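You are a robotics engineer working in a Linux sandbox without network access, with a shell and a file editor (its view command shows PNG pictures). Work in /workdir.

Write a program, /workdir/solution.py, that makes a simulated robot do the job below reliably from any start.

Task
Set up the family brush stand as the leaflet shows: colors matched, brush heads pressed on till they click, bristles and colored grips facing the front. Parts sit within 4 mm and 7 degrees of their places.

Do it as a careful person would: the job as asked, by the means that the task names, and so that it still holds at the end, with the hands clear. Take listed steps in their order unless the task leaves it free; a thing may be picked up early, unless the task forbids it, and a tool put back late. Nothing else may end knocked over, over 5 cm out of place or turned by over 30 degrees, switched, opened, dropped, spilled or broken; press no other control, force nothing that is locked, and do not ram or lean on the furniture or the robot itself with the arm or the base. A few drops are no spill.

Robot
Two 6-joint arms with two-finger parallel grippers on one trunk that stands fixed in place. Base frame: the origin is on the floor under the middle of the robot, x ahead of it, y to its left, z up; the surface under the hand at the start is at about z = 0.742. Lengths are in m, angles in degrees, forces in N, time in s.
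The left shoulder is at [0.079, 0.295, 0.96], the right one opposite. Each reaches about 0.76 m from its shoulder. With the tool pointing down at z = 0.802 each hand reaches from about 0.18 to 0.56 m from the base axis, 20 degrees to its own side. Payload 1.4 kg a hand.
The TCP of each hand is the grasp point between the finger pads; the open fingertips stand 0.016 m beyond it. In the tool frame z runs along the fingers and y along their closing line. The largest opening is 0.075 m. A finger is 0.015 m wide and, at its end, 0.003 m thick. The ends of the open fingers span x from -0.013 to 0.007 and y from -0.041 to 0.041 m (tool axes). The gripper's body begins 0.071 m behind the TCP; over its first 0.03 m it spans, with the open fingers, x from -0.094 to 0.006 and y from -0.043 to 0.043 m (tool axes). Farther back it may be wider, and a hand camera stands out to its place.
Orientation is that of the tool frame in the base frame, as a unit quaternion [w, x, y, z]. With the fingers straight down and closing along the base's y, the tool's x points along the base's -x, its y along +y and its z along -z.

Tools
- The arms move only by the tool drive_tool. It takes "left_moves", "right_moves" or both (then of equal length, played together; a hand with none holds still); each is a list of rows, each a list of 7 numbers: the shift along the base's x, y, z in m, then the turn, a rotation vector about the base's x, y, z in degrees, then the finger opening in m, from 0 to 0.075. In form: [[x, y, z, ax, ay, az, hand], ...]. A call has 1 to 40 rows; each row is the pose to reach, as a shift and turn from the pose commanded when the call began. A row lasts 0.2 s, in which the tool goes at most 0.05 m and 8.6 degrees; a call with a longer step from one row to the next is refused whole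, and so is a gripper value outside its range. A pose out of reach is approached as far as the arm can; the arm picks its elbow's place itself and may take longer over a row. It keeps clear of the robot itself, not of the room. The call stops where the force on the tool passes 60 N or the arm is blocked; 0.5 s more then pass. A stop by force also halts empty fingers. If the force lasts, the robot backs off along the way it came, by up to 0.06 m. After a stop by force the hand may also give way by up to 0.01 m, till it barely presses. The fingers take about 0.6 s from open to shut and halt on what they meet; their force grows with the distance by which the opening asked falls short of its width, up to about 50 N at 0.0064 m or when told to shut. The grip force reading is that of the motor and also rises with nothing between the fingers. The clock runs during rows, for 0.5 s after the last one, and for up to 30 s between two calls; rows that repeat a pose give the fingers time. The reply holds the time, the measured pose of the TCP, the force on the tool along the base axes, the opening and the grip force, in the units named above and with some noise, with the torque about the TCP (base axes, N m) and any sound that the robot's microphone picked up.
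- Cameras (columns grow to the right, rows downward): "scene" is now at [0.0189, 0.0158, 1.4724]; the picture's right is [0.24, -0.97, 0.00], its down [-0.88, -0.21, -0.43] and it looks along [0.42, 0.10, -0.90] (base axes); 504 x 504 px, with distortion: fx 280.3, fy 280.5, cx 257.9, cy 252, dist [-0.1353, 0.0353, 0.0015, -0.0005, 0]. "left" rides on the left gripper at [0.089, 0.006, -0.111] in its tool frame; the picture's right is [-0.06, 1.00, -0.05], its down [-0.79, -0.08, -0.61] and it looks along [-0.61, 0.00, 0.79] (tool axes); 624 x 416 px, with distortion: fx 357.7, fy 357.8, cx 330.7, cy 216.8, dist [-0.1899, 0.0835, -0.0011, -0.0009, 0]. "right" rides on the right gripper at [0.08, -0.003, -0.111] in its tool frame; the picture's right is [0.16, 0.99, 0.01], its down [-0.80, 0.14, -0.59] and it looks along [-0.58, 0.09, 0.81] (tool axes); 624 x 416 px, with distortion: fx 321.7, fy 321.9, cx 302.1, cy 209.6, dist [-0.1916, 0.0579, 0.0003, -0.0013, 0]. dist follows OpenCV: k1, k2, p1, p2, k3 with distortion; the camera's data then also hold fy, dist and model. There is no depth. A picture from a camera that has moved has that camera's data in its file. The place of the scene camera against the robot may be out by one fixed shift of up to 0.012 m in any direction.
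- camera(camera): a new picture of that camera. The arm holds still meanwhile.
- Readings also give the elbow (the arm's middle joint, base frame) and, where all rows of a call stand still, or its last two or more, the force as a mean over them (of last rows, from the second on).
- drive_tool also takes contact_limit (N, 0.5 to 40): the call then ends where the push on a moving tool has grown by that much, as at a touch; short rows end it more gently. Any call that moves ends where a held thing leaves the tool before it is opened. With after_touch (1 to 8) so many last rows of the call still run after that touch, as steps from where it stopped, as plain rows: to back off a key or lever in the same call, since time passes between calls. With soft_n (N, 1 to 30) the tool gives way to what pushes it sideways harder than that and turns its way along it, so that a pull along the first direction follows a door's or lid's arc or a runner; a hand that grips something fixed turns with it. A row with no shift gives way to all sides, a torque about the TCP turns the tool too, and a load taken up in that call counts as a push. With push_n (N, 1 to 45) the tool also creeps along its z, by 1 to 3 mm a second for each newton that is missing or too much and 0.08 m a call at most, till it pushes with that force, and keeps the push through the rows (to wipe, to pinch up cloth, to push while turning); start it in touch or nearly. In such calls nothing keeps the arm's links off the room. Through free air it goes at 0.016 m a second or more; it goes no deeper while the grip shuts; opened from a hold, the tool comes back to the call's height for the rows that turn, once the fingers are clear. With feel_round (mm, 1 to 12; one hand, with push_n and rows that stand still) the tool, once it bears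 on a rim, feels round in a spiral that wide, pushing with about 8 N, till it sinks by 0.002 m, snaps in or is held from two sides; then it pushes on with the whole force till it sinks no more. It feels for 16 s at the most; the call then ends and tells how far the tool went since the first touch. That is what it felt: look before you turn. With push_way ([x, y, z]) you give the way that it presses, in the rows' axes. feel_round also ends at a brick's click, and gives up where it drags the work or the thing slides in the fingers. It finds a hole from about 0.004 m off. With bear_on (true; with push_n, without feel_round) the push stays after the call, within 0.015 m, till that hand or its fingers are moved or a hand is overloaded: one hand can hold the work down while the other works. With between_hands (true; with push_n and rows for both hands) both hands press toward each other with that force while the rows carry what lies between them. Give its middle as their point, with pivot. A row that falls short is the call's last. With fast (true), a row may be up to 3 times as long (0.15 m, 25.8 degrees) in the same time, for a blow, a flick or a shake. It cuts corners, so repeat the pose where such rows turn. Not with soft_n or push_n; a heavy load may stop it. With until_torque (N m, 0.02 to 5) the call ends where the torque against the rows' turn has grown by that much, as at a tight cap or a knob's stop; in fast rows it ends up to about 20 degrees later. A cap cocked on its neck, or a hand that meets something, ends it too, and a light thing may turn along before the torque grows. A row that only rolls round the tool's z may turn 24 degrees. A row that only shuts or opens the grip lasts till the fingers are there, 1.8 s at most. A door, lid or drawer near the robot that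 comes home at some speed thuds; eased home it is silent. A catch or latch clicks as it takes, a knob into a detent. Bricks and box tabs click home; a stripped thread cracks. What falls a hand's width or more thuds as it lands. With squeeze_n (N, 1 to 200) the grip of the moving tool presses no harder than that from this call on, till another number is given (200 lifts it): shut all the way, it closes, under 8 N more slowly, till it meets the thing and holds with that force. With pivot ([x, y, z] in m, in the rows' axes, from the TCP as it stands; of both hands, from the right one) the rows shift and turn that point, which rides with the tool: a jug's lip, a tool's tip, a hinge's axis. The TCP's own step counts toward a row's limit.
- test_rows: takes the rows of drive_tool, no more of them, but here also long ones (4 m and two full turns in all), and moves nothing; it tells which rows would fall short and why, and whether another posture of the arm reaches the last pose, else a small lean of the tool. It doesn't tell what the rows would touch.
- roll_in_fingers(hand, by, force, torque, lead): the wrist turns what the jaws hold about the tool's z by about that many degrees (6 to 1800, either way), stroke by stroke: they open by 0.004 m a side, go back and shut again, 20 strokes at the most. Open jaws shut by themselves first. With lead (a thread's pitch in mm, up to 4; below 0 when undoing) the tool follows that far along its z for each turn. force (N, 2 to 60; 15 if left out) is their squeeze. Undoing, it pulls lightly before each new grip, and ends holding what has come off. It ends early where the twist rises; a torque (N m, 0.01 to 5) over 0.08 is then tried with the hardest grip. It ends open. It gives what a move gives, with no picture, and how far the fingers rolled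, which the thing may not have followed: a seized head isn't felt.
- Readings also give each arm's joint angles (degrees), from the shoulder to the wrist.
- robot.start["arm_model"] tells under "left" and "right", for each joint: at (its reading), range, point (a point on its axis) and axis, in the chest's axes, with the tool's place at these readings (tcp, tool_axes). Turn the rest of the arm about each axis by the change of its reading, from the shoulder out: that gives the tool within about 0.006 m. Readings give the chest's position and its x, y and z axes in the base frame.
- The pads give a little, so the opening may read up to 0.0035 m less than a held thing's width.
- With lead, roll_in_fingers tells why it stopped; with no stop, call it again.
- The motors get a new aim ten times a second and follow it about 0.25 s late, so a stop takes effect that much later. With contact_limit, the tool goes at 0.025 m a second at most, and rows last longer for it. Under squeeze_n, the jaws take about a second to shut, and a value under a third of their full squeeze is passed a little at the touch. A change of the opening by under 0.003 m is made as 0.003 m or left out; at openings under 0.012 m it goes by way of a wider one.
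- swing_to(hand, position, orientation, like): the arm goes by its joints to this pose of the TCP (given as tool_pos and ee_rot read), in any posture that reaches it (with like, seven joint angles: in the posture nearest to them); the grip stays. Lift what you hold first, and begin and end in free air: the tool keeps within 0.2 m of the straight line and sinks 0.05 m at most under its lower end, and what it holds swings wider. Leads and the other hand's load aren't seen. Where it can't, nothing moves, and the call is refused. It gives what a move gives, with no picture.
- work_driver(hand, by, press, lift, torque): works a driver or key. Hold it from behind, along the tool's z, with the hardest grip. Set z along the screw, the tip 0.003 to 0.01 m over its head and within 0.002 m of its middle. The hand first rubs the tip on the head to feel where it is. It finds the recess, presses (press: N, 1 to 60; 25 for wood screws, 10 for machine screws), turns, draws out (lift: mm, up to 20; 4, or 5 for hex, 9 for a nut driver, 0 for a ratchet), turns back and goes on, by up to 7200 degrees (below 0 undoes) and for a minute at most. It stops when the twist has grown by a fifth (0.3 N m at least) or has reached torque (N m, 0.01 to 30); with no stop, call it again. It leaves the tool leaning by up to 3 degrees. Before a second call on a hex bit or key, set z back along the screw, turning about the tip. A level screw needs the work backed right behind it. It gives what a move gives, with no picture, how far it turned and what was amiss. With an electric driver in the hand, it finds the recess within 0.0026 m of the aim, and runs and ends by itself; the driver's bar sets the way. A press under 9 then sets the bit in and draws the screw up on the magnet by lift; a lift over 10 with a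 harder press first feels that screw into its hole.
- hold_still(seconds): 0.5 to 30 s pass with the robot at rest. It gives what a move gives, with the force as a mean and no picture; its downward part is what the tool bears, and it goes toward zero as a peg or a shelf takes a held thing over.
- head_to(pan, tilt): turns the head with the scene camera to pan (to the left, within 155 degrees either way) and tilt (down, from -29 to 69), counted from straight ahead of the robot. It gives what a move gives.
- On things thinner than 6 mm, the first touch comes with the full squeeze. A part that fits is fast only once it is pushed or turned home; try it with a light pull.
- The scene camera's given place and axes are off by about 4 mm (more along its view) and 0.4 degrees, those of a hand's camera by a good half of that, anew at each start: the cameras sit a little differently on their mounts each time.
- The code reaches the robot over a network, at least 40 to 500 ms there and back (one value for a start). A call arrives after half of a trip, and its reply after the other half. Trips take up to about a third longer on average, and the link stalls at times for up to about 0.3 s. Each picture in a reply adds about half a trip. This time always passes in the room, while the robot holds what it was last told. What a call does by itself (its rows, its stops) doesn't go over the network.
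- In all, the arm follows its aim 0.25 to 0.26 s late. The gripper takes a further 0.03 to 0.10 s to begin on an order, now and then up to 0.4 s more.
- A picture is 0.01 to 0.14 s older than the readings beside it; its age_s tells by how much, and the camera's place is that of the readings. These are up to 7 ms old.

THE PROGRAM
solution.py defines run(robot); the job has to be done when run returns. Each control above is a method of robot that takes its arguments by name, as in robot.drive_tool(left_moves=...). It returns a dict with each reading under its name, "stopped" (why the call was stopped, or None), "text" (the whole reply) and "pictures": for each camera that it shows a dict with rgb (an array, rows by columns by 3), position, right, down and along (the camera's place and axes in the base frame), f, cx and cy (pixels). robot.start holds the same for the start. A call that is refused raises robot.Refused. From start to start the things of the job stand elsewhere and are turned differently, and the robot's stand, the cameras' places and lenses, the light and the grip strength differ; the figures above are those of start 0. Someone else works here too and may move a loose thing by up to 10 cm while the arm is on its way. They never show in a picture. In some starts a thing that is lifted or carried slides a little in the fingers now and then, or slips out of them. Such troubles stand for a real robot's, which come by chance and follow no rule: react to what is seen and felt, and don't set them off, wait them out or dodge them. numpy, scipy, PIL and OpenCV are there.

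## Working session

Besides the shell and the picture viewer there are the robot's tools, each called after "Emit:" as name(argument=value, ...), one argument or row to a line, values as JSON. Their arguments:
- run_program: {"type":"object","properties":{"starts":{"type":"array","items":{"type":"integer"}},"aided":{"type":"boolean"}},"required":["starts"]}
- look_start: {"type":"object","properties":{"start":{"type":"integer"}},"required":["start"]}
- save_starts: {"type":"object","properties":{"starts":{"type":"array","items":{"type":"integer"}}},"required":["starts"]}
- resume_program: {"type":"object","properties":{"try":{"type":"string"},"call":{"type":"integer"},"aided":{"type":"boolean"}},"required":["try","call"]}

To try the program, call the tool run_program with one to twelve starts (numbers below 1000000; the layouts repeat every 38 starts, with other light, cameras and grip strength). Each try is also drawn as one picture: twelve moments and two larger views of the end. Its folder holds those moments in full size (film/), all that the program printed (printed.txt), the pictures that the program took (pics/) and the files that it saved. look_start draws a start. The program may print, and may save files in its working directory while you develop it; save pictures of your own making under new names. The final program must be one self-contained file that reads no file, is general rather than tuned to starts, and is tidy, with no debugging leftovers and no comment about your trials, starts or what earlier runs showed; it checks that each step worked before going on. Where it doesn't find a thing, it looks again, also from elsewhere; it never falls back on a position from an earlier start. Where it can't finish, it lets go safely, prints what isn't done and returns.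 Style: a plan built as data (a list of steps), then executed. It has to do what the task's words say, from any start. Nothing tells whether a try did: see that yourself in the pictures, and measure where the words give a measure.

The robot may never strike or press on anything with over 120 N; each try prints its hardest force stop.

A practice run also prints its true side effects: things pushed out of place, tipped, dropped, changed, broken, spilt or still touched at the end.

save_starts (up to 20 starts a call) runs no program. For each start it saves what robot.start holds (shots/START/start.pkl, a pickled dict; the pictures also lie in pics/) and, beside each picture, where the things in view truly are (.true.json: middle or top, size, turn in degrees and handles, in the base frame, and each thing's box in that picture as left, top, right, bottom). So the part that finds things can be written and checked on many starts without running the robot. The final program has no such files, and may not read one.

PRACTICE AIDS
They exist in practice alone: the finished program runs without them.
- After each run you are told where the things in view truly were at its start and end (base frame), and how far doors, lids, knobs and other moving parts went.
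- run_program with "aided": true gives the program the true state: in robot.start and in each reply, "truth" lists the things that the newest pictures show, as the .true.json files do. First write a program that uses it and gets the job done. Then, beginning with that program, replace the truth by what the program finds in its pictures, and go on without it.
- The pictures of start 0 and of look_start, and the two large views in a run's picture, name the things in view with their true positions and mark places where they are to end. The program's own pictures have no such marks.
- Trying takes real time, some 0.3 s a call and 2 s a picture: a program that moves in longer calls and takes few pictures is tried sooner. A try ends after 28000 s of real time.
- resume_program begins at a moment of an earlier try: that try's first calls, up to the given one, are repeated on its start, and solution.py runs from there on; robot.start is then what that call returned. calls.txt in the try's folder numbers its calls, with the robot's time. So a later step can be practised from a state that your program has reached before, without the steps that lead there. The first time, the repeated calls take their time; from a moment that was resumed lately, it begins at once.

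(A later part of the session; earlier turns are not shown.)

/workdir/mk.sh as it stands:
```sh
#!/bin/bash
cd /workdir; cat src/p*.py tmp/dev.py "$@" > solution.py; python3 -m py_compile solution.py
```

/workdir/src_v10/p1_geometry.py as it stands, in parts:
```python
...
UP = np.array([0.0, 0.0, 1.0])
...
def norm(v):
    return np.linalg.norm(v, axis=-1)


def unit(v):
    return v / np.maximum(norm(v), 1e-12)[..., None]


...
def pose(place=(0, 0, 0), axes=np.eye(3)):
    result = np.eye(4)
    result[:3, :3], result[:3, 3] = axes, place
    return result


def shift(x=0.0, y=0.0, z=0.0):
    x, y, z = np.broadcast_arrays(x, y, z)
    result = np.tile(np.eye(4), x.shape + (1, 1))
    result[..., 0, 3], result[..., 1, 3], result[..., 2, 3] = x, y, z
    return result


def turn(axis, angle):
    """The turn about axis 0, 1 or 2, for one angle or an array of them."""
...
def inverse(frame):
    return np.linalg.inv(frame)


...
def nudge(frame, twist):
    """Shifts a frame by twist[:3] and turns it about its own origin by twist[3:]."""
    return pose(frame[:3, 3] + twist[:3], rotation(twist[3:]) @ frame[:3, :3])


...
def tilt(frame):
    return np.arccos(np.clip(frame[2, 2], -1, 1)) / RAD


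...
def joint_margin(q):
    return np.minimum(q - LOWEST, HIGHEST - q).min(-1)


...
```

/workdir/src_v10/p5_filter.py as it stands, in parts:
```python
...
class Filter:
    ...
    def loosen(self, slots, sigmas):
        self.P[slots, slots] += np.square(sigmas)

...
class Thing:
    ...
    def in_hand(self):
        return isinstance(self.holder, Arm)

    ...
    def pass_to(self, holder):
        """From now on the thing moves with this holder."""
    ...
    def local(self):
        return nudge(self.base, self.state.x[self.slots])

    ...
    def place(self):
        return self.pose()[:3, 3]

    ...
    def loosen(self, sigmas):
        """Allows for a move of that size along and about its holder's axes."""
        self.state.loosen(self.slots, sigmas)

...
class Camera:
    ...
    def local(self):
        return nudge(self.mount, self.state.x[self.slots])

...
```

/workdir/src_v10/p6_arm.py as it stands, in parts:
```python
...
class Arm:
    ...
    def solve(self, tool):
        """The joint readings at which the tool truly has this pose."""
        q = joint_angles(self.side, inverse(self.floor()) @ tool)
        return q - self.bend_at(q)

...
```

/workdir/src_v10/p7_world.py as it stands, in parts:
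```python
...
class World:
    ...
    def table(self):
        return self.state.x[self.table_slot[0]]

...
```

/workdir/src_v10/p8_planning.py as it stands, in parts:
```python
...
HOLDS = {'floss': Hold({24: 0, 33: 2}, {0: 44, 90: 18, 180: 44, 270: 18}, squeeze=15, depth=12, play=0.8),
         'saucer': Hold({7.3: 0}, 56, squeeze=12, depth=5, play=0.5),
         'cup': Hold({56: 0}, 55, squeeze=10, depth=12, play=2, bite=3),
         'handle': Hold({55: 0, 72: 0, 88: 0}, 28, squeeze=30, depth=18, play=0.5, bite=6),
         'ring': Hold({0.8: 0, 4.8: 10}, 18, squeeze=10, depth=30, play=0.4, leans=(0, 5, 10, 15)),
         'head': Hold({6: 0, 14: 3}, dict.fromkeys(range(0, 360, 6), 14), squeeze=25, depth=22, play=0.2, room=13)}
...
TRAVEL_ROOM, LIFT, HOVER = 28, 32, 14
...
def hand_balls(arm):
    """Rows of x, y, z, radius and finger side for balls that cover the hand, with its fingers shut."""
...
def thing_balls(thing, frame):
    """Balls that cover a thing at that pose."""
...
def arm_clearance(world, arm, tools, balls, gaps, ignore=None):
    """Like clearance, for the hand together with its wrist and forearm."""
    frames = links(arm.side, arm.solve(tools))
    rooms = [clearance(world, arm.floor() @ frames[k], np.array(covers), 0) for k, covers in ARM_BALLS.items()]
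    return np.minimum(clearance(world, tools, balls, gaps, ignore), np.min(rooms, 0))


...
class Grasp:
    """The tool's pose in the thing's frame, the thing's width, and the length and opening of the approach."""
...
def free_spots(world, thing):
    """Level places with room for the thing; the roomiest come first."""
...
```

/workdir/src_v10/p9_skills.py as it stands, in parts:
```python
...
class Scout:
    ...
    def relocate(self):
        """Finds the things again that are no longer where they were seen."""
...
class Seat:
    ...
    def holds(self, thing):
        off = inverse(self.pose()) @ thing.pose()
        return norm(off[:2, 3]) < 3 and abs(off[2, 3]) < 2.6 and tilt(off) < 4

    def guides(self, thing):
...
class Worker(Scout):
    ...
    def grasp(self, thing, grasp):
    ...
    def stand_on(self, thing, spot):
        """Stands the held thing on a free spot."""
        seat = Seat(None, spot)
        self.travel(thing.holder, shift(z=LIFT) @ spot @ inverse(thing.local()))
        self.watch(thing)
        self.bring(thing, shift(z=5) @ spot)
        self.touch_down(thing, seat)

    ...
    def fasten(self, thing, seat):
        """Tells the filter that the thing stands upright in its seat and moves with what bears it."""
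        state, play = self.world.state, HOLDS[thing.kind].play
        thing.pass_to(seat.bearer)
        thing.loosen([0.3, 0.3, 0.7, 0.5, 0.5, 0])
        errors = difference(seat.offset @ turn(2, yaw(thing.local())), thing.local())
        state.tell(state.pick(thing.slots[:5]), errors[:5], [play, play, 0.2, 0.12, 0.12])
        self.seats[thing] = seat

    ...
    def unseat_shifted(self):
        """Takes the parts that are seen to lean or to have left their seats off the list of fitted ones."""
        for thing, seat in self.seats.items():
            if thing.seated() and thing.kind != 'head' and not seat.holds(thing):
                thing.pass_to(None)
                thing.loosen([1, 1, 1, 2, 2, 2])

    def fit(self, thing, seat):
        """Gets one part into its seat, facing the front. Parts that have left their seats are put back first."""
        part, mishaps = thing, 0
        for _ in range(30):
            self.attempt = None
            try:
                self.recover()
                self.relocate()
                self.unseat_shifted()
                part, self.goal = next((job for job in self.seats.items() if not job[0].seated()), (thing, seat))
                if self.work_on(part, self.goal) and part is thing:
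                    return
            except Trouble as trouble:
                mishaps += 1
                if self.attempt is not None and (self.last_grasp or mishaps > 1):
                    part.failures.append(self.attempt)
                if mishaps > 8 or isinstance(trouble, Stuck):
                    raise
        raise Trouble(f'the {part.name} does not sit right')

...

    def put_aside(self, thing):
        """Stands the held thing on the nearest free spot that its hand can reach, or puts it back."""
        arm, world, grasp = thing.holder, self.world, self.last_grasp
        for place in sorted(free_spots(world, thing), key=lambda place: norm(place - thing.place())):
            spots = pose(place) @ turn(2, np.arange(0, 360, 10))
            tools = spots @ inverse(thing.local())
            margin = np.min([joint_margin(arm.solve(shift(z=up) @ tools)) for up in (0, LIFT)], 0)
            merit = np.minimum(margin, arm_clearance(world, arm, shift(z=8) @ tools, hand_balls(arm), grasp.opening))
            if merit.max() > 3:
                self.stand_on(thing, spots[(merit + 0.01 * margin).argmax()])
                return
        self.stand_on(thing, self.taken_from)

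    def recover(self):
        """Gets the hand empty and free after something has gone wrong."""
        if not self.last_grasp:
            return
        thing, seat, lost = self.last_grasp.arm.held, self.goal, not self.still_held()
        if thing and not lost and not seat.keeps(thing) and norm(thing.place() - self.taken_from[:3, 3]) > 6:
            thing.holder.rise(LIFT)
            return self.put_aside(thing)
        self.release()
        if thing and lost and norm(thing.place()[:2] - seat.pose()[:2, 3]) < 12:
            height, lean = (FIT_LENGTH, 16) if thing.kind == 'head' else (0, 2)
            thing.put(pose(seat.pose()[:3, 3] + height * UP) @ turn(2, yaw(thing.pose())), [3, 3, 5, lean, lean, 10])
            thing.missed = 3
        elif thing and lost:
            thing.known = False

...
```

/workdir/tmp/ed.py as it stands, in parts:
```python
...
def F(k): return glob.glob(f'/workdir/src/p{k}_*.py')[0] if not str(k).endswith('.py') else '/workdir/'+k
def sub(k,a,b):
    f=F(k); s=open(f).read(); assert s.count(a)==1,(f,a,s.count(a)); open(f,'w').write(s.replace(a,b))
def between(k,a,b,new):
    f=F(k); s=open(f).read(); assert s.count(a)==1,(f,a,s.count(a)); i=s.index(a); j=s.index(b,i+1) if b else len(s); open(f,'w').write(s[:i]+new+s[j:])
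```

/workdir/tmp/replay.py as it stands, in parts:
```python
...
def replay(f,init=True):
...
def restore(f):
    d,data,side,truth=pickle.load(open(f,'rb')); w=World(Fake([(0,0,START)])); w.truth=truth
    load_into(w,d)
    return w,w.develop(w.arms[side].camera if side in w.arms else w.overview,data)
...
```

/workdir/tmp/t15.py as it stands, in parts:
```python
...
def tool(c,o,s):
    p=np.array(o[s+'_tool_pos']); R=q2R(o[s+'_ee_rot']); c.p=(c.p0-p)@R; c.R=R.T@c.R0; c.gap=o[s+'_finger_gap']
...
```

```bash
cd /workdir; tmp/seg.sh '056_*t100' 345 420 220 | head -60; sed -n '/^class Thing/,/^class Camera/p' src/p5_filter.py; cat tmp/ed.py; cat tmp/replay.py; cat mkx.sh
```

```text
346 l pinkH!(205,.21,.14,1) [8.9 1.1 -0.9 0]
348 l pinkring(30,.97,1.28,2) [8.5 1.4 -0.6 0]
350 l pinkring(84,.64,1.07,7) [8.6 2 -0.6 0]
grasp 350 pink ring left pitch 65 z 13 q [-16 75 41.9 65.7 61.9 81.1] doubt 6.5
353 l pinkring(60,.90,1.33,6) [8.3 1.9 -0.3 0]
355 l pinkring(39,.92,1.35,4) [8.4 1.7 -0.5 0]
357 l pinkring(40,.82,1.20,0) [8.4 1.6 -0.4 0]
365 l  [7.6 1.9 -0.2 0]
gap 17.5 in hand [-0.4 -0.1 -0.8 -0.1 -1.6 0.6]
367 l  [8.2 0.6 0.1 0]
insert 367 pink ring ending -172,0
370 l pinkH!(69,.45,.52,4) [9.9 -1.1 0.6 0] [-63.2 -52.5 95.6 130.2] est[-0.6 -0.7 57.4 0.1 0.7 0.1] true[-74 -52 86 6.5] tilt 1,90
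372 l pinkH!(53,.36,.58,7) [10 -0.7 0.8 0] [-63.1 -52.5 95.6 130.2] est[-0.5 -0.3 35.6 0 0.1 0.1] true[-74 -52 64 6.5] tilt 1,90
wide pink ring .00,0->2.25 [0.2 2.7 2.6 -0.4 -4.9 -1.3]
376 l pinkH!(53,.08,.24,1) pinkring(72,.85,1.41,3) [10.7 -1.5 4.2 0] [-63.1 -52.5 95.6 130.2] est[1.9 0.6 37.6 -4 -9.9 -4.8] true[-73 -50 63 6.5] tilt 1,90
385 l pinkH!(37,.43,.46,5) pinkring(37,.86,1.43,0) [11.3 -0.5 4.2 0] [-63.1 -52.5 95.6 130.2] est[-0.7 -0.4 31.5 -4.8 -8.5 -5] true[-76 -52 57 6.5] tilt 1,90
TROUBLE 393 the pink H is not where it was ['work_on', 'advance', 'insert', 'insert']
stand_on 394 pink ring [584 313.6 760.7]
stand_on 395 pink ring [584 313.6 760.7]
stand_on 396 pink ring [584 313.6 760.7]
stand_on 397 pink ring [584 313.6 760.7]
stand_on 398 pink ring [584 313.6 760.7]
stand_on 399 pink ring [584 313.6 760.7]
stand_on 400 pink ring [584 313.6 760.7]
Stopped because the place is out of reach. Not done: rings onto their Hs; grips still to the front; heads pressed on, bristles to the front; everything still in place; each head has clicked, in line with its grip; hands 
stand_on 401 pink ring [584 313.6 760.7]
The hands may not be clear, because the place is out of reach.
class Thing:
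    """A thing of the job. Its pose is kept against its holder: a hand, another thing, or none."""

    def __init__(self, state, kind, colour=None):
        self.state, self.kind, self.colour = state, kind, colour
        self.name, self.slots = ' '.join(filter(None, (colour, kind))), state.add(np.zeros(6))
        self.set_shape(shape(kind, colour))
        self.base, self.holder, self.known, self.seen, self.missed = None, None, False, 0, 0
        self.votes, self.readings, self.failures = np.zeros(len(ROUND)), 0, []

    def set_shape(self, solids):
        self.solids, self.bodies = solids, [solid for solid in solids if isinstance(solid, Solid)]
        corners = np.vstack([carry(solid.at, [solid.low, solid.high]) for solid in self.bodies])
        self.radius, self.height = np.abs(corners[:, :2]).max(), corners[:, 2].max()

    def put(self, frame, sigmas):
        self.base, self.holder, self.known, self.seen, self.missed = frame, None, True, 0, 0
        self.votes, self.readings = 0 * self.votes, 0
        self.state.fade(self.slots, sigmas)

    def in_hand(self):
        return isinstance(self.holder, Arm)

    def seated(self):
        return isinstance(self.holder, Thing)

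    def located(self):
        return self.known and (not self.seated() or self.holder.located())

    def pass_to(self, holder):
        """From now on the thing moves with this holder."""
        frame, rows = self.pose(), self.rows()
        if holder:
            origin = holder.pose()
            rows = both(origin).T @ (rows - lever(frame[:3, 3] - origin[:3, 3]) @ holder.rows())
            frame = inverse(origin) @ frame
        self.state.recast(self.slots, rows)
        if self.in_hand():
            self.holder.held = None
        self.base, self.holder = frame, holder
        if self.in_hand():
            holder.held = self

    def local(self):
        return nudge(self.base, self.state.x[self.slots])

    def pose(self):
        return self.holder.pose() @ self.local() if self.holder else self.local()

    def rows(self):
        """How the pose changes with the filter's state."""
        if not self.holder:
            return self.state.pick(self.slots)
        tool = self.holder.pose()
        return (self.state.pick(self.slots, both(tool))
                + lever(tool[:3, :3] @ self.local()[:3, 3]) @ self.holder.rows())

    def place(self):
        return self.pose()[:3, 3]

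    def middle(self):
        return carry(self.pose(), self.height / 2 * UP)

    def turn_row(self):
        return self.pose()[:3, 2] @ self.rows()[None, 3:]

    def doubt(self):
        """How uncertain the thing's turn about its own axis is."""
        return np.sqrt(self.state.covariance(self.turn_row())[0, 0])

    def loosen(self, sigmas):
        """Allows for a move of that size along and about its holder's axes."""
        self.state.loosen(self.slots, sigmas)

    def let_slide(self, sigmas, drop, swing):
        """Swings the thing between the pads, and allows for a slip of that size and for a drop straight down."""
        moves, down = lever(self.local()[:3, 3] - PADS), self.holder.pose()[2, :3] * [1, 0, 1]
        spread = np.c_[moves * sigmas, np.r_[drop * down, 0, 0, 0]]
        self.state.P[np.ix_(self.slots, self.slots)] += spread @ spread.T
        self.base = nudge(self.base, swing * moves[:, 4])

    def face(self, angle, sigma):
        """Turns the thing's frame about its axis, and forgets what was known of its turn."""
        self.base = self.base @ turn(2, angle)
        axis = np.r_[0, 0, 0, 100 * self.local()[:3, 2]]
        self.state.P[np.ix_(self.slots, self.slots)] += np.outer(axis, axis)
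        self.state.tell(self.turn_row(), [0], [sigma])


class Camera:
import glob
def F(k): return glob.glob(f'/workdir/src/p{k}_*.py')[0] if not str(k).endswith('.py') else '/workdir/'+k
def sub(k,a,b):
    f=F(k); s=open(f).read(); assert s.count(a)==1,(f,a,s.count(a)); open(f,'w').write(s.replace(a,b))
def between(k,a,b,new):
    f=F(k); s=open(f).read(); assert s.count(a)==1,(f,a,s.count(a)); i=s.index(a); j=s.index(b,i+1) if b else len(s); open(f,'w').write(s[:i]+new+s[j:])
exec(open('/workdir/tmp/lib.py').read())
class Fake:
    def __init__(s,L): s.start=L[0][2]
def replay(f,init=True):
    L=pickle.load(open(f,'rb')); w=World(Fake(L)); T={}
    for _,_,o in L:
        for t in o.get('truth',[]):
            if 'size' in t: T.setdefault((t['name'],)+(tuple(np.round(np.array(t['centre'][:2])*100)) if t['name']=='brush head' else ()),t)
    w.truth=list(T.values())
    if init: from_truth(w,w.truth)
    for n,(name,kw,o) in enumerate(L):
        if name=='drive_tool':
            a=w.arms['left' if 'left_moves' in kw else 'right']; q=a.q; a.listen(o)
            if norm(a.q-q)>2: a.command=a.q+DRAG*np.sign(a.q-q)
        if name=='camera':
            c=kw['camera']; cam=w.overview if c=='scene' else w.arms[c].camera
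            yield n,w,w.develop(cam,o['pictures'][c])
START=pickle.load(open('/workdir/shots/0/start.pkl','rb'))
def restore(f):
    d,data,side,truth=pickle.load(open(f,'rb')); w=World(Fake([(0,0,START)])); w.truth=truth
    load_into(w,d)
    return w,w.develop(w.arms[side].camera if side in w.arms else w.overview,data)
if __name__=='__main__':
    for f in sys.argv[1:]:
        for n,w,p in replay(f'/workdir/runs/{f}/calls.pkl'):
            ms=w.study(p); overlay(w,p,ms,f'/workdir/runs/{f}/r{n:03d}')
            if len(sys.argv)==2: print(n,p.camera.name,f'F{p.fm.quality:.2f},{p.fm.surprise:.0f}' if hasattr(p,'fm') else '',brief(ms))
        for t in w.things: print(t.name,difference(t.pose(),true_pose(t.true)),end='; ')
        print([w.state.x[a.camera.slots] for a in w.arms.values()])
#!/bin/sh
# mkx.sh run/sNNN experiment.py
cd /workdir; ./mk.sh; echo "SNAP='$1'" >> solution.py; cat $2 >> solution.py; python3 -m py_compile solution.py && echo ok
```

```bash
cd /workdir/tmp; cat > e.py <<'EOF'
from ed import *
sub('9',"""        return norm(off[:2, 3]) < 3 and abs(off[2, 3]) < 2.6 and tilt(off) < 4
""","""        return norm(off[:2, 3]) < 3 and abs(off[2, 3]) < 2.6 and tilt(off) < (12 if thing.kind == 'ring' else 4)
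""")
sub('9',"""        state, play = self.world.state, HOLDS[thing.kind].play
        thing.pass_to(seat.bearer)
        thing.loosen([0.3, 0.3, 0.7, 0.5, 0.5, 0])
""","""        state, play, lean = self.world.state, HOLDS[thing.kind].play, max(tilt(thing.pose()) - 3, 0.5)
        thing.pass_to(seat.bearer)
        thing.loosen([0.3, 0.3, 0.7, lean, lean, 0])
""")
sub('9',"""                self.recover()
                self.relocate()
                self.unseat_shifted()
""","""                self.recover()
                self.relocate()
                self.relocate()     # the search for one thing may show that another has moved
                self.unseat_shifted()
""")
between('9',"    def put_aside(self, thing):","    def recover(self):",'')
sub('9',"""            return self.put_aside(thing)
""","""            return self.stand_on(thing, plan_rest(self.world, thing, self.last_grasp, self.taken_from))
""")
s=open(F('8')).read()
s+='''

def leaning(thing, angle):
    """The pose of a held thing that leans away from the hand, against the point under it."""
    frame = nudge(np.eye(4), np.r_[0, 0, 0, angle * unit(np.cross(UP, thing.local()[2, :3]))])
    balls = thing_balls(thing, frame)
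    return shift(*-balls[:, :2].mean(0), (balls[:, 3] - balls[:, 2]).max()) @ frame


def plan_rest(world, thing, grasp, origin):
    """Where to set a held thing down: upright on the nearest free spot, back where it was, or else leaning."""
    arm, places = grasp.arm, sorted(free_spots(world, thing), key=lambda place: norm(place - thing.place()))
    standing = [(pose(place) @ turn(2, np.arange(0, 360, 10)), 3) for place in places]
    tilted = [(spots @ leaning(thing, angle), least) for angle in range(15, 91, 15) for spots, least in standing]
    for spots, least in standing + [(origin[None], -1)] + tilted:
        tools = spots @ inverse(thing.local())
        margin = np.min([joint_margin(arm.solve(shift(z=up) @ tools)) for up in (0, LIFT)], 0)
        merit = np.minimum(margin, arm_clearance(world, arm, shift(z=8) @ tools, hand_balls(arm), grasp.opening))
        if merit.max() > least:
            return spots[(merit + 0.01 * margin).argmax()]
    return origin
'''
open(F('8'),'w').write(s)
EOF
python3 e.py; cd ..; ./mk.sh; cat tmp/lib.py; cat > tmp/t1.py <<'EOF'
import sys; sys.argv=sys.argv[:1]
exec(open('/workdir/tmp/replay.py').read())
w,p=restore('/workdir/runs/056_start100/s385.pkl')
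t=[t for t in w.things if t.in_hand()][0]; a=t.holder
g=Grasp(a,inverse(t.local()),18,30,34)
origin=shift(584,313.6,760.7)@turn(1,80)
import time; t0=time.time()
sp=plan_rest(w,t,g,origin); print(time.time()-t0, sp[:3,3],w.table(),tilt(sp)); tool=sp@inverse(t.local()); print('pitch',np.degrees(np.arccos(-tool[2,2])), np.degrees(np.arccos(-inverse(t.local())[2,2])), a.solve(tool))
EOF
python3 tmp/t1.py
```

```text
import glob
for f in sorted(glob.glob('/workdir/src/p*.py'))+['/workdir/tmp/dev.py']: exec(compile(open(f).read(),f,'exec'))
0.8636417388916016 [529.09  40.55 753.83] 751.4445683750782 14.999999999999995
pitch 40.74886579304072 55.74886579304072 [28.57 46.62 97.9  -4.36 86.97 -2.22]
```

```bash
cd /workdir; ls runs | sed 's/_.*//' | uniq -c | tail -20; du -sh runs/05[0-6]* | sort -h | tail -3; find runs -name 's[0-9]*.pkl' | sed 's/_.*//' | sort | uniq -c; awk 'length>120' src/*.py
```

```text
      1 034
      1 035
      8 036
      1 037
     10 038
     10 039
      8 040
      3 041
      1 042
     10 043
      1 047
      1 048
      1 049
     10 050
      1 051
     12 052
      1 053
     12 054
     12 055
     12 056
413M	runs/056_start101
435M	runs/055_start86
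475M	runs/055_start81
   2723 runs/055
   2680 runs/056
```

```bash
cd /workdir; find runs/055* -name 's[0-9]*.pkl' -delete
```

```text
(no output)
```

Emit:
run_program(
  starts=[100,105,106,108,109,110,111,112,113,114,115,116],
  aided=true,
)

```text
start 100: the program ran to its end; ended at 1306 s after 595 calls; force stops 0; side effects: none; picture: runs/057_start100/film.png
truly, at the start (base frame, m): family brush stand middle [0.425, 0.188, 0.771], turned 158.0 degrees; pink toothbrush handle middle [0.425, 0.529, 0.838], turned 51.0 degrees; pink ring middle [0.498, -0.198, 0.754], turned -156.0 degrees; blue toothbrush handle middle [0.416, 0.41, 0.838], turned 142.0 degrees; blue ring middle [0.388, -0.031, 0.758], turned 38.0 degrees; green toothbrush handle middle [0.42, 0.47, 0.838], turned -61.0 degrees; green ring middle [0.335, -0.17, 0.758], turned -128.0 degrees; floss box middle [0.367, 0.526, 0.777], turned -150.0 degrees; gray drip saucer middle [0.348, -0.107, 0.761], turned 118.0 degrees; yellow rinsing cup middle [0.309, 0.427, 0.794], turned -83.0 degrees; brush head middle [0.476, -0.001, 0.791], turned -100.0 degrees; brush head middle [0.44, -0.094, 0.791], turned -101.0 degrees; brush head middle [0.474, -0.119, 0.791], turned -86.0 degrees; handle tray middle [0.355, 0.474, 0.758], turned -94.0 degrees; brush head tray middle [0.404, -0.088, 0.762], turned -84.0 degrees
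truly, at the end (base frame, m): family brush stand middle [0.425, 0.188, 0.771], turned 158.0 degrees; pink toothbrush handle middle [0.528, 0.146, 0.858], turned 156.0 degrees; blue toothbrush handle middle [0.48, 0.166, 0.858], turned 160.0 degrees; blue ring middle [0.48, 0.166, 0.916], turned 69.0 degrees; green toothbrush handle middle [0.432, 0.186, 0.858], turned 158.0 degrees; green ring middle [0.432, 0.187, 0.916], turned -51.0 degrees; floss box middle [0.388, 0.203, 0.797], turned 158.0 degrees; gray drip saucer middle [0.328, 0.227, 0.781], turned 138.0 degrees; yellow rinsing cup middle [0.327, 0.228, 0.818], turned -124.0 degrees; brush head middle [0.529, 0.148, 0.957], turned 159.0 degrees; brush head middle [0.481, 0.168, 0.957], turned 158.0 degrees; brush head middle [0.433, 0.188, 0.957], turned 157.0 degrees; handle tray middle [0.355, 0.474, 0.758], turned -94.0 degrees

start 105: the program ran to its end; ended at 1153 s after 617 calls; force stops 0; side effects: none; picture: runs/057_start105/film.png
truly, at the start (base frame, m): family brush stand middle [0.454, 0.006, 0.77], turned -32.0 degrees; pink toothbrush handle middle [0.528, 0.341, 0.837], turned -20.0 degrees; pink ring middle [0.329, -0.322, 0.757], turned 15.0 degrees; blue toothbrush handle middle [0.508, 0.223, 0.837], turned 62.0 degrees; blue ring middle [0.263, -0.307, 0.757], turned 106.0 degrees; green toothbrush handle middle [0.518, 0.282, 0.837], turned 123.0 degrees; green ring middle [0.396, -0.206, 0.757], turned -35.0 degrees; floss box middle [0.457, 0.439, 0.772], turned -57.0 degrees; gray drip saucer middle [0.327, -0.209, 0.761], turned 104.0 degrees; yellow rinsing cup middle [0.407, 0.239, 0.794], turned 88.0 degrees; brush head middle [0.437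, -0.195, 0.79], turned -91.0 degrees; brush head middle [0.422, -0.277, 0.794], turned -73.0 degrees; brush head middle [0.383, -0.342, 0.79], turned -115.0 degrees; brush head tray middle [0.361, -0.259, 0.761], turned -105.0 degrees; handle tray middle [0.454, 0.293, 0.757], turned -100.0 degrees; blue pajama top middle [0.637, 0.551, 0.779], its own corners (two of the hem, then the upper outer ends) [[0.663, 0.558, 0.761], [0.641, 0.569, 0.751], [0.585, 0.644, 0.751], [0.655, 0.449, 0.765]], the middle of its top edge [0.585, 0.537, 0.751], 22% lying open
truly, at the end (base frame, m): family brush stand middle [0.453, 0.006, 0.77], turned -33.0 degrees; pink toothbrush handle middle [0.358, 0.066, 0.857], turned -33.0 degrees; pink ring middle [0.358, 0.066, 0.915], turned 3.0 degrees; blue toothbrush handle middle [0.402, 0.038, 0.857], turned -34.0 degrees; blue ring middle [0.402, 0.037, 0.915], turned -147.0 degrees; green toothbrush handle middle [0.446, 0.011, 0.857], turned -32.0 degrees; green ring middle [0.446, 0.011, 0.915], turned -7.0 degrees; floss box middle [0.487, -0.015, 0.796], turned -33.0 degrees; gray drip saucer middle [0.54, -0.05, 0.781], turned 77.0 degrees; yellow rinsing cup middle [0.539, -0.049, 0.818], turned 66.0 degrees; brush head middle [0.445, 0.009, 0.956], turned -33.0 degrees; brush head middle [0.401, 0.036, 0.957], turned -32.0 degrees; brush head middle [0.357, 0.065, 0.957], turned -34.0 degrees; brush head tray middle [0.36, -0.259, 0.761], turned -105.0 degrees; handle tray middle [0.453, 0.293, 0.757], turned -100.0 degrees; blue pajama top middle [0.637, 0.551, 0.779], its own corners (two of the hem, then the upper outer ends) [[0.663, 0.558, 0.761], [0.641, 0.569, 0.751], [0.585, 0.644, 0.751], [0.655, 0.449, 0.765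]], the middle of its top edge [0.585, 0.537, 0.751], 22% lying open

start 106: the program ran to its end; ended at 1466 s after 746 calls; force stops 0; side effects: none; picture: runs/057_start106/film.png
truly, at the start (base frame, m): family brush stand middle [0.433, 0.026, 0.766], turned 112.0 degrees; pink toothbrush handle middle [0.418, 0.235, 0.833], turned 128.0 degrees; pink ring middle [0.401, -0.399, 0.749], turned -76.0 degrees; blue toothbrush handle middle [0.42, 0.295, 0.833], turned -10.0 degrees; blue ring middle [0.268, -0.337, 0.753], turned 18.0 degrees; green toothbrush handle middle [0.422, 0.355, 0.833], turned -146.0 degrees; green ring middle [0.359, -0.205, 0.753], turned 50.0 degrees; floss box middle [0.337, 0.329, 0.772], turned 111.0 degrees; gray drip saucer middle [0.272, -0.263, 0.756], turned -180.0 degrees; yellow rinsing cup middle [0.301, 0.269, 0.789], turned -142.0 degrees; brush head middle [0.404, -0.206, 0.79], turned -95.0 degrees; brush head middle [0.399, -0.266, 0.79], turned -95.0 degrees; brush head middle [0.394, -0.326, 0.79], turned -95.0 degrees; brush head tray middle [0.336, -0.261, 0.757], turned -95.0 degrees; handle tray middle [0.355, 0.297, 0.753], turned -92.0 degrees; toothbrush leaflet middle [0.727, 0.007, 0.877], turned -99.0 degrees
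truly, at the end (base frame, m): family brush stand middle [0.433, 0.026, 0.766], turned 112.0 degrees; pink toothbrush handle middle [0.474, -0.078, 0.853], turned 110.0 degrees; pink ring middle [0.475, -0.078, 0.911], turned 11.0 degrees; blue toothbrush handle middle [0.456, -0.029, 0.853], turned 113.0 degrees; blue ring middle [0.456, -0.03, 0.911], turned -31.0 degrees; green toothbrush handle middle [0.436, 0.019, 0.853], turned 112.0 degrees; green ring middle [0.436, 0.02, 0.911], turned 80.0 degrees; floss box middle [0.418, 0.063, 0.792], turned -68.0 degrees; gray drip saucer middle [0.395, 0.122, 0.776], turned -150.0 degrees; yellow rinsing cup middle [0.395, 0.122, 0.813], turned -161.0 degrees; brush head middle [0.476, -0.077, 0.952], turned 112.0 degrees; brush head middle [0.457, -0.029, 0.952], turned 113.0 degrees; brush head middle [0.437, 0.02, 0.951], turned 112.0 degrees; handle tray middle [0.355, 0.297, 0.753], turned -92.0 degrees; brush head tray middle [0.337, -0.261, 0.757], turned -96.0 degrees; blue pajama top middle [0.608, 0.534, 0.774], its own corners (two of the hem, then the upper outer ends) [[0.633, 0.542, 0.757], [0.612, 0.552, 0.746], [0.555, 0.626, 0.746], [0.627, 0.433, 0.76]], the middle of its top edge [0.556, 0.52, 0.746], 22% lying open

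start 108: the program ran to its end; ended at 1631 s after 722 calls; force stops 0; side effects: none; picture: runs/057_start108/film.png
truly, at the start (base frame, m): family brush stand middle [0.523, 0.107, 0.753], turned -108.0 degrees; pink toothbrush handle middle [0.478, 0.34, 0.82], turned -125.0 degrees; pink ring middle [0.424, -0.249, 0.74], turned 137.0 degrees; blue toothbrush handle middle [0.495, 0.398, 0.82], turned -56.0 degrees; blue ring middle [0.371, -0.242, 0.74], turned -73.0 degrees; green toothbrush handle middle [0.512, 0.455, 0.82], turned -144.0 degrees; green ring middle [0.487, -0.121, 0.74], turned -27.0 degrees; floss box middle [0.546, 0.544, 0.755], turned -3.0 degrees; gray drip saucer middle [0.456, -0.174, 0.744], turned 73.0 degrees; yellow rinsing cup middle [0.366, 0.404, 0.776], turned 137.0 degrees; brush head middle [0.538, -0.12, 0.777], turned -97.0 degrees; brush head middle [0.531, -0.179, 0.777], turned -97.0 degrees; brush head middle [0.513, -0.25, 0.773], turned -68.0 degrees; handle tray middle [0.432, 0.416, 0.74], turned -106.0 degrees; brush head tray middle [0.468, -0.172, 0.744], turned -97.0 degrees
truly, at the end (base frame, m): family brush stand middle [0.523, 0.107, 0.753], turned -108.0 degrees; pink toothbrush handle middle [0.556, 0.214, 0.84], turned -109.0 degrees; pink ring middle [0.556, 0.214, 0.898], turned 135.0 degrees; blue toothbrush handle middle [0.541, 0.164, 0.84], turned -107.0 degrees; blue ring middle [0.541, 0.164, 0.898], turned 82.0 degrees; green toothbrush handle middle [0.525, 0.115, 0.84], turned -108.0 degrees; green ring middle [0.524, 0.115, 0.898], turned -17.0 degrees; floss box middle [0.51, 0.07, 0.779], turned -108.0 degrees; gray drip saucer middle [0.49, 0.008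, 0.764], turned 106.0 degrees; yellow rinsing cup middle [0.489, 0.008, 0.8], turned 87.0 degrees; brush head middle [0.554, -0.093, 0.777], turned -98.0 degrees; brush head middle [0.556, -0.153, 0.777], turned -88.0 degrees; brush head middle [0.547, -0.226, 0.773], turned -60.0 degrees; handle tray middle [0.432, 0.416, 0.74], turned -106.0 degrees

start 109: the program ran to its end; ended at 1324 s after 716 calls; force stops 0; side effects: none; picture: runs/057_start109/film.png
truly, at the start (base frame, m): family brush stand middle [0.525, 0.013, 0.752], turned -2.0 degrees; pink toothbrush handle middle [0.532, 0.373, 0.819], turned 41.0 degrees; pink ring middle [0.489, -0.382, 0.735], turned 173.0 degrees; blue toothbrush handle middle [0.531, 0.313, 0.819], turned -112.0 degrees; blue ring middle [0.439, -0.167, 0.739], turned 11.0 degrees; green toothbrush handle middle [0.529, 0.253, 0.819], turned 136.0 degrees; green ring middle [0.398, -0.3, 0.739], turned -170.0 degrees; floss box middle [0.445, 0.331, 0.758], turned -99.0 degrees; gray drip saucer middle [0.407, -0.225, 0.742], turned -93.0 degrees; yellow rinsing cup middle [0.409, 0.286, 0.775], turned -109.0 degrees; brush head middle [0.516, -0.185, 0.775], turned -50.0 degrees; brush head tray middle [0.448, -0.238, 0.743], turned -95.0 degrees; handle tray middle [0.466, 0.314, 0.739], turned -91.0 degrees
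truly, at the end (base frame, m): family brush stand middle [0.525, 0.013, 0.752], turned -2.0 degrees; pink toothbrush handle middle [0.414, 0.016, 0.839], turned -4.0 degrees; blue toothbrush handle middle [0.465, 0.013, 0.839], turned -2.0 degrees; green toothbrush handle middle [0.516, 0.014, 0.839], turned -2.0 degrees; green ring middle [0.517, 0.014, 0.897], turned 169.0 degrees; floss box middle [0.565, 0.012, 0.778], turned 179.0 degrees; gray drip saucer middle [0.628, 0.011, 0.762], turned -47.0 degrees; yellow rinsing cup middle [0.627, 0.01, 0.799], turned -139.0 degrees; brush head middle [0.516, 0.012, 0.937], turned -1.0 degrees; brush head middle [0.465, 0.012, 0.937], turned 0.0 degrees; brush head middle [0.414, 0.014, 0.937], turned -3.0 degrees; handle tray middle [0.465, 0.314, 0.739], turned -91.0 degrees; brush head tray middle [0.45, -0.239, 0.743], turned -96.0 degrees

start 110: the program ran to its end; ended at 1099 s after 549 calls; force stops 0; side effects: none; picture: runs/057_start110/film.png
truly, at the start (base frame, m): family brush stand middle [0.427, 0.012, 0.758], turned -47.0 degrees; pink toothbrush handle middle [0.4, 0.233, 0.825], turned -116.0 degrees; pink ring middle [0.386, -0.194, 0.745], turned -14.0 degrees; blue toothbrush handle middle [0.408, 0.353, 0.825], turned 22.0 degrees; blue ring middle [0.365, -0.266, 0.745], turned -78.0 degrees; green toothbrush handle middle [0.404, 0.293, 0.825], turned 121.0 degrees; green ring middle [0.349, -0.382, 0.741], turned 144.0 degrees; floss box middle [0.332, 0.357, 0.764], turned -39.0 degrees; gray drip saucer middle [0.321, -0.22, 0.749], turned -36.0 degrees; yellow rinsing cup middle [0.308, 0.266, 0.781], turned 8.0 degrees; brush head middle [0.45, -0.207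, 0.778], turned -91.0 degrees; brush head middle [0.446, -0.253, 0.782], turned -88.0 degrees; brush head middle [0.448, -0.313, 0.782], turned -88.0 degrees; brush head tray middle [0.383, -0.255, 0.749], turned -88.0 degrees; handle tray middle [0.339, 0.297, 0.745], turned -94.0 degrees; toothbrush leaflet middle [0.713, 0.069, 0.87], turned -97.0 degrees
truly, at the end (base frame, m): family brush stand middle [0.427, 0.012, 0.758], turned -47.0 degrees; pink toothbrush handle middle [0.35, 0.094, 0.845], turned -47.0 degrees; pink ring middle [0.351, 0.095, 0.903], turned 25.0 degrees; blue toothbrush handle middle [0.386, 0.056, 0.845], turned -48.0 degrees; blue ring middle [0.386, 0.057, 0.903], turned -48.0 degrees; green toothbrush handle middle [0.421, 0.018, 0.845], turned -48.0 degrees; floss box middle [0.454, -0.017, 0.784], turned -47.0 degrees; gray drip saucer middle [0.498, -0.064, 0.769], turned -83.0 degrees; yellow rinsing cup middle [0.498, -0.063, 0.805], turned 24.0 degrees; brush head middle [0.42, 0.017, 0.944], turned -48.0 degrees; brush head middle [0.385, 0.055, 0.944], turned -46.0 degrees; brush head middle [0.349, 0.093, 0.944], turned -48.0 degrees; handle tray middle [0.339, 0.297, 0.745], turned -94.0 degrees; brush head tray middle [0.384, -0.253, 0.749], turned -88.0 degrees; blue pajama top middle [0.509, 0.58, 0.767], its own corners (two of the hem, then the upper outer ends) [[0.533, 0.592, 0.749], [0.509, 0.599, 0.739], [0.44, 0.662, 0.738], [0.546, 0.483, 0.753]], the middle of its top edge [0.46, 0.557, 0.739], 22% lying open

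start 111: the program ran to its end; ended at 620 s after 216 calls; force stops 0; side effects: none; picture: runs/057_start111/film.png
truly, at the start (base frame, m): family brush stand middle [0.568, 0.119, 0.755], turned 1.0 degrees; pink toothbrush handle middle [0.517, 0.412, 0.822], turned 7.0 degrees; pink ring middle [0.531, -0.261, 0.738], turned -136.0 degrees; blue toothbrush handle middle [0.51, 0.352, 0.822], turned -38.0 degrees; blue ring middle [0.493, -0.071, 0.742], turned -112.0 degrees; green toothbrush handle middle [0.525, 0.471, 0.822], turned -33.0 degrees; green ring middle [0.442, -0.259, 0.738], turned 141.0 degrees; floss box middle [0.394, 0.497, 0.761], turned 102.0 degrees; gray drip saucer middle [0.481, -0.17, 0.745], turned -102.0 degrees; yellow rinsing cup middle [0.432, 0.375, 0.778], turned 179.0 degrees; brush head middle [0.545, -0.093, 0.774], turned -116.0 degrees; brush head middle [0.554, -0.138, 0.778], turned -97.0 degrees; brush head middle [0.547, -0.198, 0.778], turned -97.0 degrees; handle tray middle [0.453, 0.42, 0.742], turned -97.0 degrees
truly, at the end (base frame, m): family brush stand middle [0.568, 0.119, 0.755], turned 1.0 degrees; pink toothbrush handle middle [0.516, 0.411, 0.822], turned 7.0 degrees; pink ring middle [0.531, -0.261, 0.738], turned -136.0 degrees; blue toothbrush handle middle [0.556, 0.19, 0.764], turned 28.0 degrees; blue ring middle [0.493, -0.071, 0.742], turned -112.0 degrees; green toothbrush handle middle [0.56, 0.119, 0.842], turned 1.0 degrees; green ring middle [0.442, -0.259, 0.738], turned 141.0 degrees; floss box middle [0.611, 0.119, 0.782], turned 1.0 degrees; gray drip saucer middle [0.671, 0.121, 0.765], turned -63.0 degrees; yellow rinsing cup middle [0.671, 0.121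, 0.802], turned 161.0 degrees; brush head middle [0.545, -0.093, 0.774], turned -116.0 degrees; brush head middle [0.554, -0.138, 0.778], turned -97.0 degrees; brush head middle [0.547, -0.198, 0.778], turned -97.0 degrees; handle tray middle [0.452, 0.42, 0.742], turned -97.0 degrees

start 112: the program ran to its end; ended at 1480 s after 803 calls; force stops 0; side effects: none; picture: runs/057_start112/film.png
truly, at the start (base frame, m): family brush stand middle [0.55, 0.025, 0.766], turned 57.0 degrees; pink toothbrush handle middle [0.496, 0.296, 0.833], turned -103.0 degrees; pink ring middle [0.382, -0.309, 0.753], turned 137.0 degrees; blue toothbrush handle middle [0.497, 0.236, 0.833], turned 153.0 degrees; blue ring middle [0.431, -0.329, 0.753], turned -103.0 degrees; green toothbrush handle middle [0.494, 0.356, 0.833], turned 172.0 degrees; green ring middle [0.495, -0.209, 0.753], turned -21.0 degrees; floss box middle [0.455, 0.434, 0.768], turned 158.0 degrees; gray drip saucer middle [0.431, -0.26, 0.756], turned -84.0 degrees; yellow rinsing cup middle [0.373, 0.257, 0.789], turned -42.0 degrees; brush head middle [0.557, -0.206, 0.79], turned -100.0 degrees; brush head middle [0.546, -0.265, 0.79], turned -100.0 degrees; brush head middle [0.537, -0.309, 0.786], turned -97.0 degrees; handle tray middle [0.431, 0.295, 0.753], turned -89.0 degrees; brush head tray middle [0.483, -0.253, 0.757], turned -100.0 degrees
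truly, at the end (base frame, m): family brush stand middle [0.55, 0.025, 0.766], turned 57.0 degrees; pink toothbrush handle middle [0.488, -0.069, 0.853], turned 56.0 degrees; blue toothbrush handle middle [0.516, -0.026, 0.853], turned 55.0 degrees; green toothbrush handle middle [0.545, 0.018, 0.853], turned 59.0 degrees; floss box middle [0.572, 0.058, 0.792], turned 57.0 degrees; gray drip saucer middle [0.606, 0.111, 0.776], turned -100.0 degrees; yellow rinsing cup middle [0.606, 0.11, 0.813], turned -54.0 degrees; brush head middle [0.546, 0.018, 0.952], turned 58.0 degrees; brush head middle [0.518, -0.026, 0.952], turned 57.0 degrees; brush head middle [0.489, -0.07, 0.952], turned 57.0 degrees; handle tray middle [0.43, 0.295, 0.753], turned -89.0 degrees; brush head tray middle [0.481, -0.254, 0.757], turned -101.0 degrees

start 113: the program ran to its end; ended at 1513 s after 767 calls; force stops 0; side effects: none; picture: runs/057_start113/film.png
truly, at the start (base frame, m): family brush stand middle [0.557, -0.058, 0.759], turned -97.0 degrees; pink toothbrush handle middle [0.592, 0.316, 0.826], turned 87.0 degrees; pink ring middle [0.455, -0.278, 0.746], turned -94.0 degrees; blue toothbrush handle middle [0.607, 0.258, 0.826], turned 50.0 degrees; blue ring middle [0.45, -0.336, 0.746], turned -65.0 degrees; green toothbrush handle middle [0.621, 0.199, 0.826], turned -28.0 degrees; green ring middle [0.544, -0.436, 0.746], turned 79.0 degrees; floss box middle [0.495, 0.268, 0.765], turned 149.0 degrees; gray drip saucer middle [0.396, -0.33, 0.749], turned -115.0 degrees; yellow rinsing cup middle [0.526, 0.192, 0.782], turned 137.0 degrees; brush head middle [0.515, -0.291, 0.782], turned -66.0 degrees; brush head middle [0.515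, -0.35, 0.782], turned -58.0 degrees; brush head middle [0.515, -0.41, 0.782], turned -90.0 degrees; brush head tray middle [0.452, -0.35, 0.75], turned -90.0 degrees; handle tray middle [0.544, 0.242, 0.746], turned -76.0 degrees
truly, at the end (base frame, m): family brush stand middle [0.557, -0.058, 0.759], turned -97.0 degrees; pink toothbrush handle middle [0.571, 0.053, 0.846], turned -99.0 degrees; pink ring middle [0.571, 0.053, 0.904], turned -111.0 degrees; blue toothbrush handle middle [0.565, 0.001, 0.846], turned -97.0 degrees; green toothbrush handle middle [0.557, -0.05, 0.846], turned -97.0 degrees; green ring middle [0.556, -0.05, 0.904], turned 40.0 degrees; floss box middle [0.551, -0.098, 0.785], turned 82.0 degrees; gray drip saucer middle [0.543, -0.162, 0.769], turned -63.0 degrees; yellow rinsing cup middle [0.542, -0.162, 0.806], turned 109.0 degrees; brush head middle [0.569, 0.053, 0.944], turned -95.0 degrees; brush head middle [0.563, 0.001, 0.945], turned -98.0 degrees; brush head middle [0.556, -0.05, 0.945], turned -97.0 degrees; brush head tray middle [0.452, -0.35, 0.75], turned -90.0 degrees; handle tray middle [0.541, 0.242, 0.746], turned -76.0 degrees

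start 114: the program ran to its end; ended at 1213 s after 659 calls; force stops 0; side effects: none; picture: runs/057_start114/film.png
truly, at the start (base frame, m): family brush stand middle [0.48, 0.104, 0.763], turned -88.0 degrees; pink toothbrush handle middle [0.41, 0.433, 0.83], turned 68.0 degrees; pink ring middle [0.416, -0.157, 0.75], turned 30.0 degrees; blue toothbrush handle middle [0.417, 0.373, 0.83], turned 4.0 degrees; blue ring middle [0.455, -0.221, 0.75], turned 125.0 degrees; green toothbrush handle middle [0.423, 0.314, 0.83], turned 24.0 degrees; green ring middle [0.41, -0.222, 0.75], turned -144.0 degrees; floss box middle [0.35, 0.494, 0.765], turned -61.0 degrees; gray drip saucer middle [0.332, -0.185, 0.753], turned -151.0 degrees; yellow rinsing cup middle [0.312, 0.346, 0.786], turned 98.0 degrees; brush head middle [0.478, -0.116, 0.783], turned -92.0 degrees; brush head middle [0.476, -0.174, 0.783], turned -89.0 degrees; brush head middle [0.469, -0.257, 0.783], turned -103.0 degrees; handle tray middle [0.352, 0.366, 0.75], turned -84.0 degrees; brush head tray middle [0.399, -0.187, 0.754], turned -98.0 degrees
truly, at the end (base frame, m): family brush stand middle [0.48, 0.104, 0.763], turned -88.0 degrees; pink toothbrush handle middle [0.476, 0.216, 0.85], turned -88.0 degrees; blue toothbrush handle middle [0.477, 0.164, 0.85], turned -88.0 degrees; green toothbrush handle middle [0.479, 0.112, 0.85], turned -88.0 degrees; green ring middle [0.479, 0.112, 0.908], turned -111.0 degrees; floss box middle [0.481, 0.064, 0.789], turned -88.0 degrees; gray drip saucer middle [0.484, 0.0, 0.773], turned -106.0 degrees; yellow rinsing cup middle [0.484, 0.0, 0.81], turned 14.0 degrees; brush head middle [0.477, 0.112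, 0.949], turned -87.0 degrees; brush head middle [0.476, 0.164, 0.949], turned -87.0 degrees; brush head middle [0.474, 0.216, 0.949], turned -86.0 degrees; handle tray middle [0.351, 0.366, 0.75], turned -84.0 degrees; brush head tray middle [0.399, -0.19, 0.754], turned -97.0 degrees; blue pajama top middle [0.516, 0.641, 0.771], its own corners (two of the hem, then the upper outer ends) [[0.54, 0.653, 0.754], [0.516, 0.659, 0.743], [0.445, 0.72, 0.743], [0.556, 0.545, 0.757]], the middle of its top edge [0.468, 0.616, 0.743], 22% lying open

start 115: the program ran to its end; ended at 1629 s after 756 calls; force stops 0; side effects: none; picture: runs/057_start115/film.png
truly, at the start (base frame, m): family brush stand middle [0.565, 0.154, 0.755], turned -89.0 degrees; pink toothbrush handle middle [0.506, 0.475, 0.822], turned -59.0 degrees; pink ring middle [0.481, -0.152, 0.742], turned -152.0 degrees; blue toothbrush handle middle [0.516, 0.416, 0.822], turned -123.0 degrees; blue ring middle [0.489, -0.09, 0.742], turned -52.0 degrees; green toothbrush handle middle [0.525, 0.357, 0.822], turned -24.0 degrees; green ring middle [0.493, -0.248, 0.742], turned -63.0 degrees; floss box middle [0.421, 0.442, 0.761], turned -123.0 degrees; gray drip saucer middle [0.428, -0.16, 0.746], turned 7.0 degrees; yellow rinsing cup middle [0.408, 0.385, 0.778], turned 22.0 degrees; brush head middle [0.545, -0.121, 0.779], turned -97.0 degrees; brush head middle [0.538, -0.181, 0.779], turned -64.0 degrees; brush head middle [0.524, -0.228, 0.775], turned -109.0 degrees; brush head tray middle [0.475, -0.173, 0.746], turned -97.0 degrees; handle tray middle [0.451, 0.406, 0.742], turned -81.0 degrees
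truly, at the end (base frame, m): family brush stand middle [0.563, 0.155, 0.755], turned -88.0 degrees; pink toothbrush handle middle [0.559, 0.267, 0.842], turned -88.0 degrees; pink ring middle [0.56, 0.267, 0.9], turned -113.0 degrees; blue toothbrush handle middle [0.56, 0.215, 0.842], turned -87.0 degrees; blue ring middle [0.56, 0.215, 0.9], turned 30.0 degrees; green toothbrush handle middle [0.561, 0.163, 0.842], turned -88.0 degrees; green ring middle [0.561, 0.163, 0.9], turned -49.0 degrees; floss box middle [0.563, 0.115, 0.781], turned -88.0 degrees; gray drip saucer middle [0.566, 0.051, 0.766], turned 27.0 degrees; yellow rinsing cup middle [0.566, 0.051, 0.802], turned -11.0 degrees; brush head middle [0.56, 0.163, 0.941], turned -91.0 degrees; brush head middle [0.558, 0.215, 0.941], turned -87.0 degrees; brush head middle [0.558, 0.267, 0.941], turned -91.0 degrees; handle tray middle [0.45, 0.405, 0.742], turned -81.0 degrees; brush head tray middle [0.479, -0.18, 0.746], turned -95.0 degrees

start 116: the program ran to its end; ended at 1278 s after 662 calls; force stops 0; side effects: none; picture: runs/057_start116/film.png
truly, at the start (base frame, m): family brush stand middle [0.498, 0.17, 0.761], turned -8.0 degrees; pink toothbrush handle middle [0.497, 0.281, 0.828], turned 111.0 degrees; pink ring middle [0.346, -0.332, 0.744], turned 26.0 degrees; blue toothbrush handle middle [0.518, 0.399, 0.828], turned -121.0 degrees; blue ring middle [0.375, -0.129, 0.748], turned -12.0 degrees; green toothbrush handle middle [0.507, 0.34, 0.828], turned 75.0 degrees; green ring middle [0.402, -0.343, 0.744], turned 107.0 degrees; floss box middle [0.431, 0.407, 0.767], turned -98.0 degrees; gray drip saucer middle [0.296, -0.227, 0.751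], turned 167.0 degrees; yellow rinsing cup middle [0.386, 0.322, 0.784], turned 47.0 degrees; brush head middle [0.433, -0.158, 0.784], turned -153.0 degrees; brush head middle [0.423, -0.217, 0.784], turned -152.0 degrees; brush head middle [0.384, -0.275, 0.78], turned -117.0 degrees; brush head tray middle [0.36, -0.208, 0.752], turned -99.0 degrees; handle tray middle [0.443, 0.352, 0.748], turned -100.0 degrees
truly, at the end (base frame, m): family brush stand middle [0.498, 0.17, 0.761], turned -8.0 degrees; pink toothbrush handle middle [0.387, 0.185, 0.848], turned -7.0 degrees; pink ring middle [0.387, 0.185, 0.906], turned 14.0 degrees; blue toothbrush handle middle [0.439, 0.179, 0.848], turned -7.0 degrees; blue ring middle [0.44, 0.178, 0.906], turned 68.0 degrees; green toothbrush handle middle [0.49, 0.171, 0.848], turned -9.0 degrees; green ring middle [0.49, 0.172, 0.906], turned 150.0 degrees; floss box middle [0.538, 0.165, 0.787], turned 172.0 degrees; gray drip saucer middle [0.6, 0.156, 0.771], turned -166.0 degrees; yellow rinsing cup middle [0.6, 0.156, 0.808], turned 26.0 degrees; brush head middle [0.49, 0.17, 0.946], turned -8.0 degrees; brush head middle [0.439, 0.177, 0.946], turned -8.0 degrees; brush head middle [0.387, 0.183, 0.947], turned -7.0 degrees; handle tray middle [0.443, 0.352, 0.748], turned -100.0 degrees; brush head tray middle [0.365, -0.213, 0.752], turned -101.0 degrees
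```

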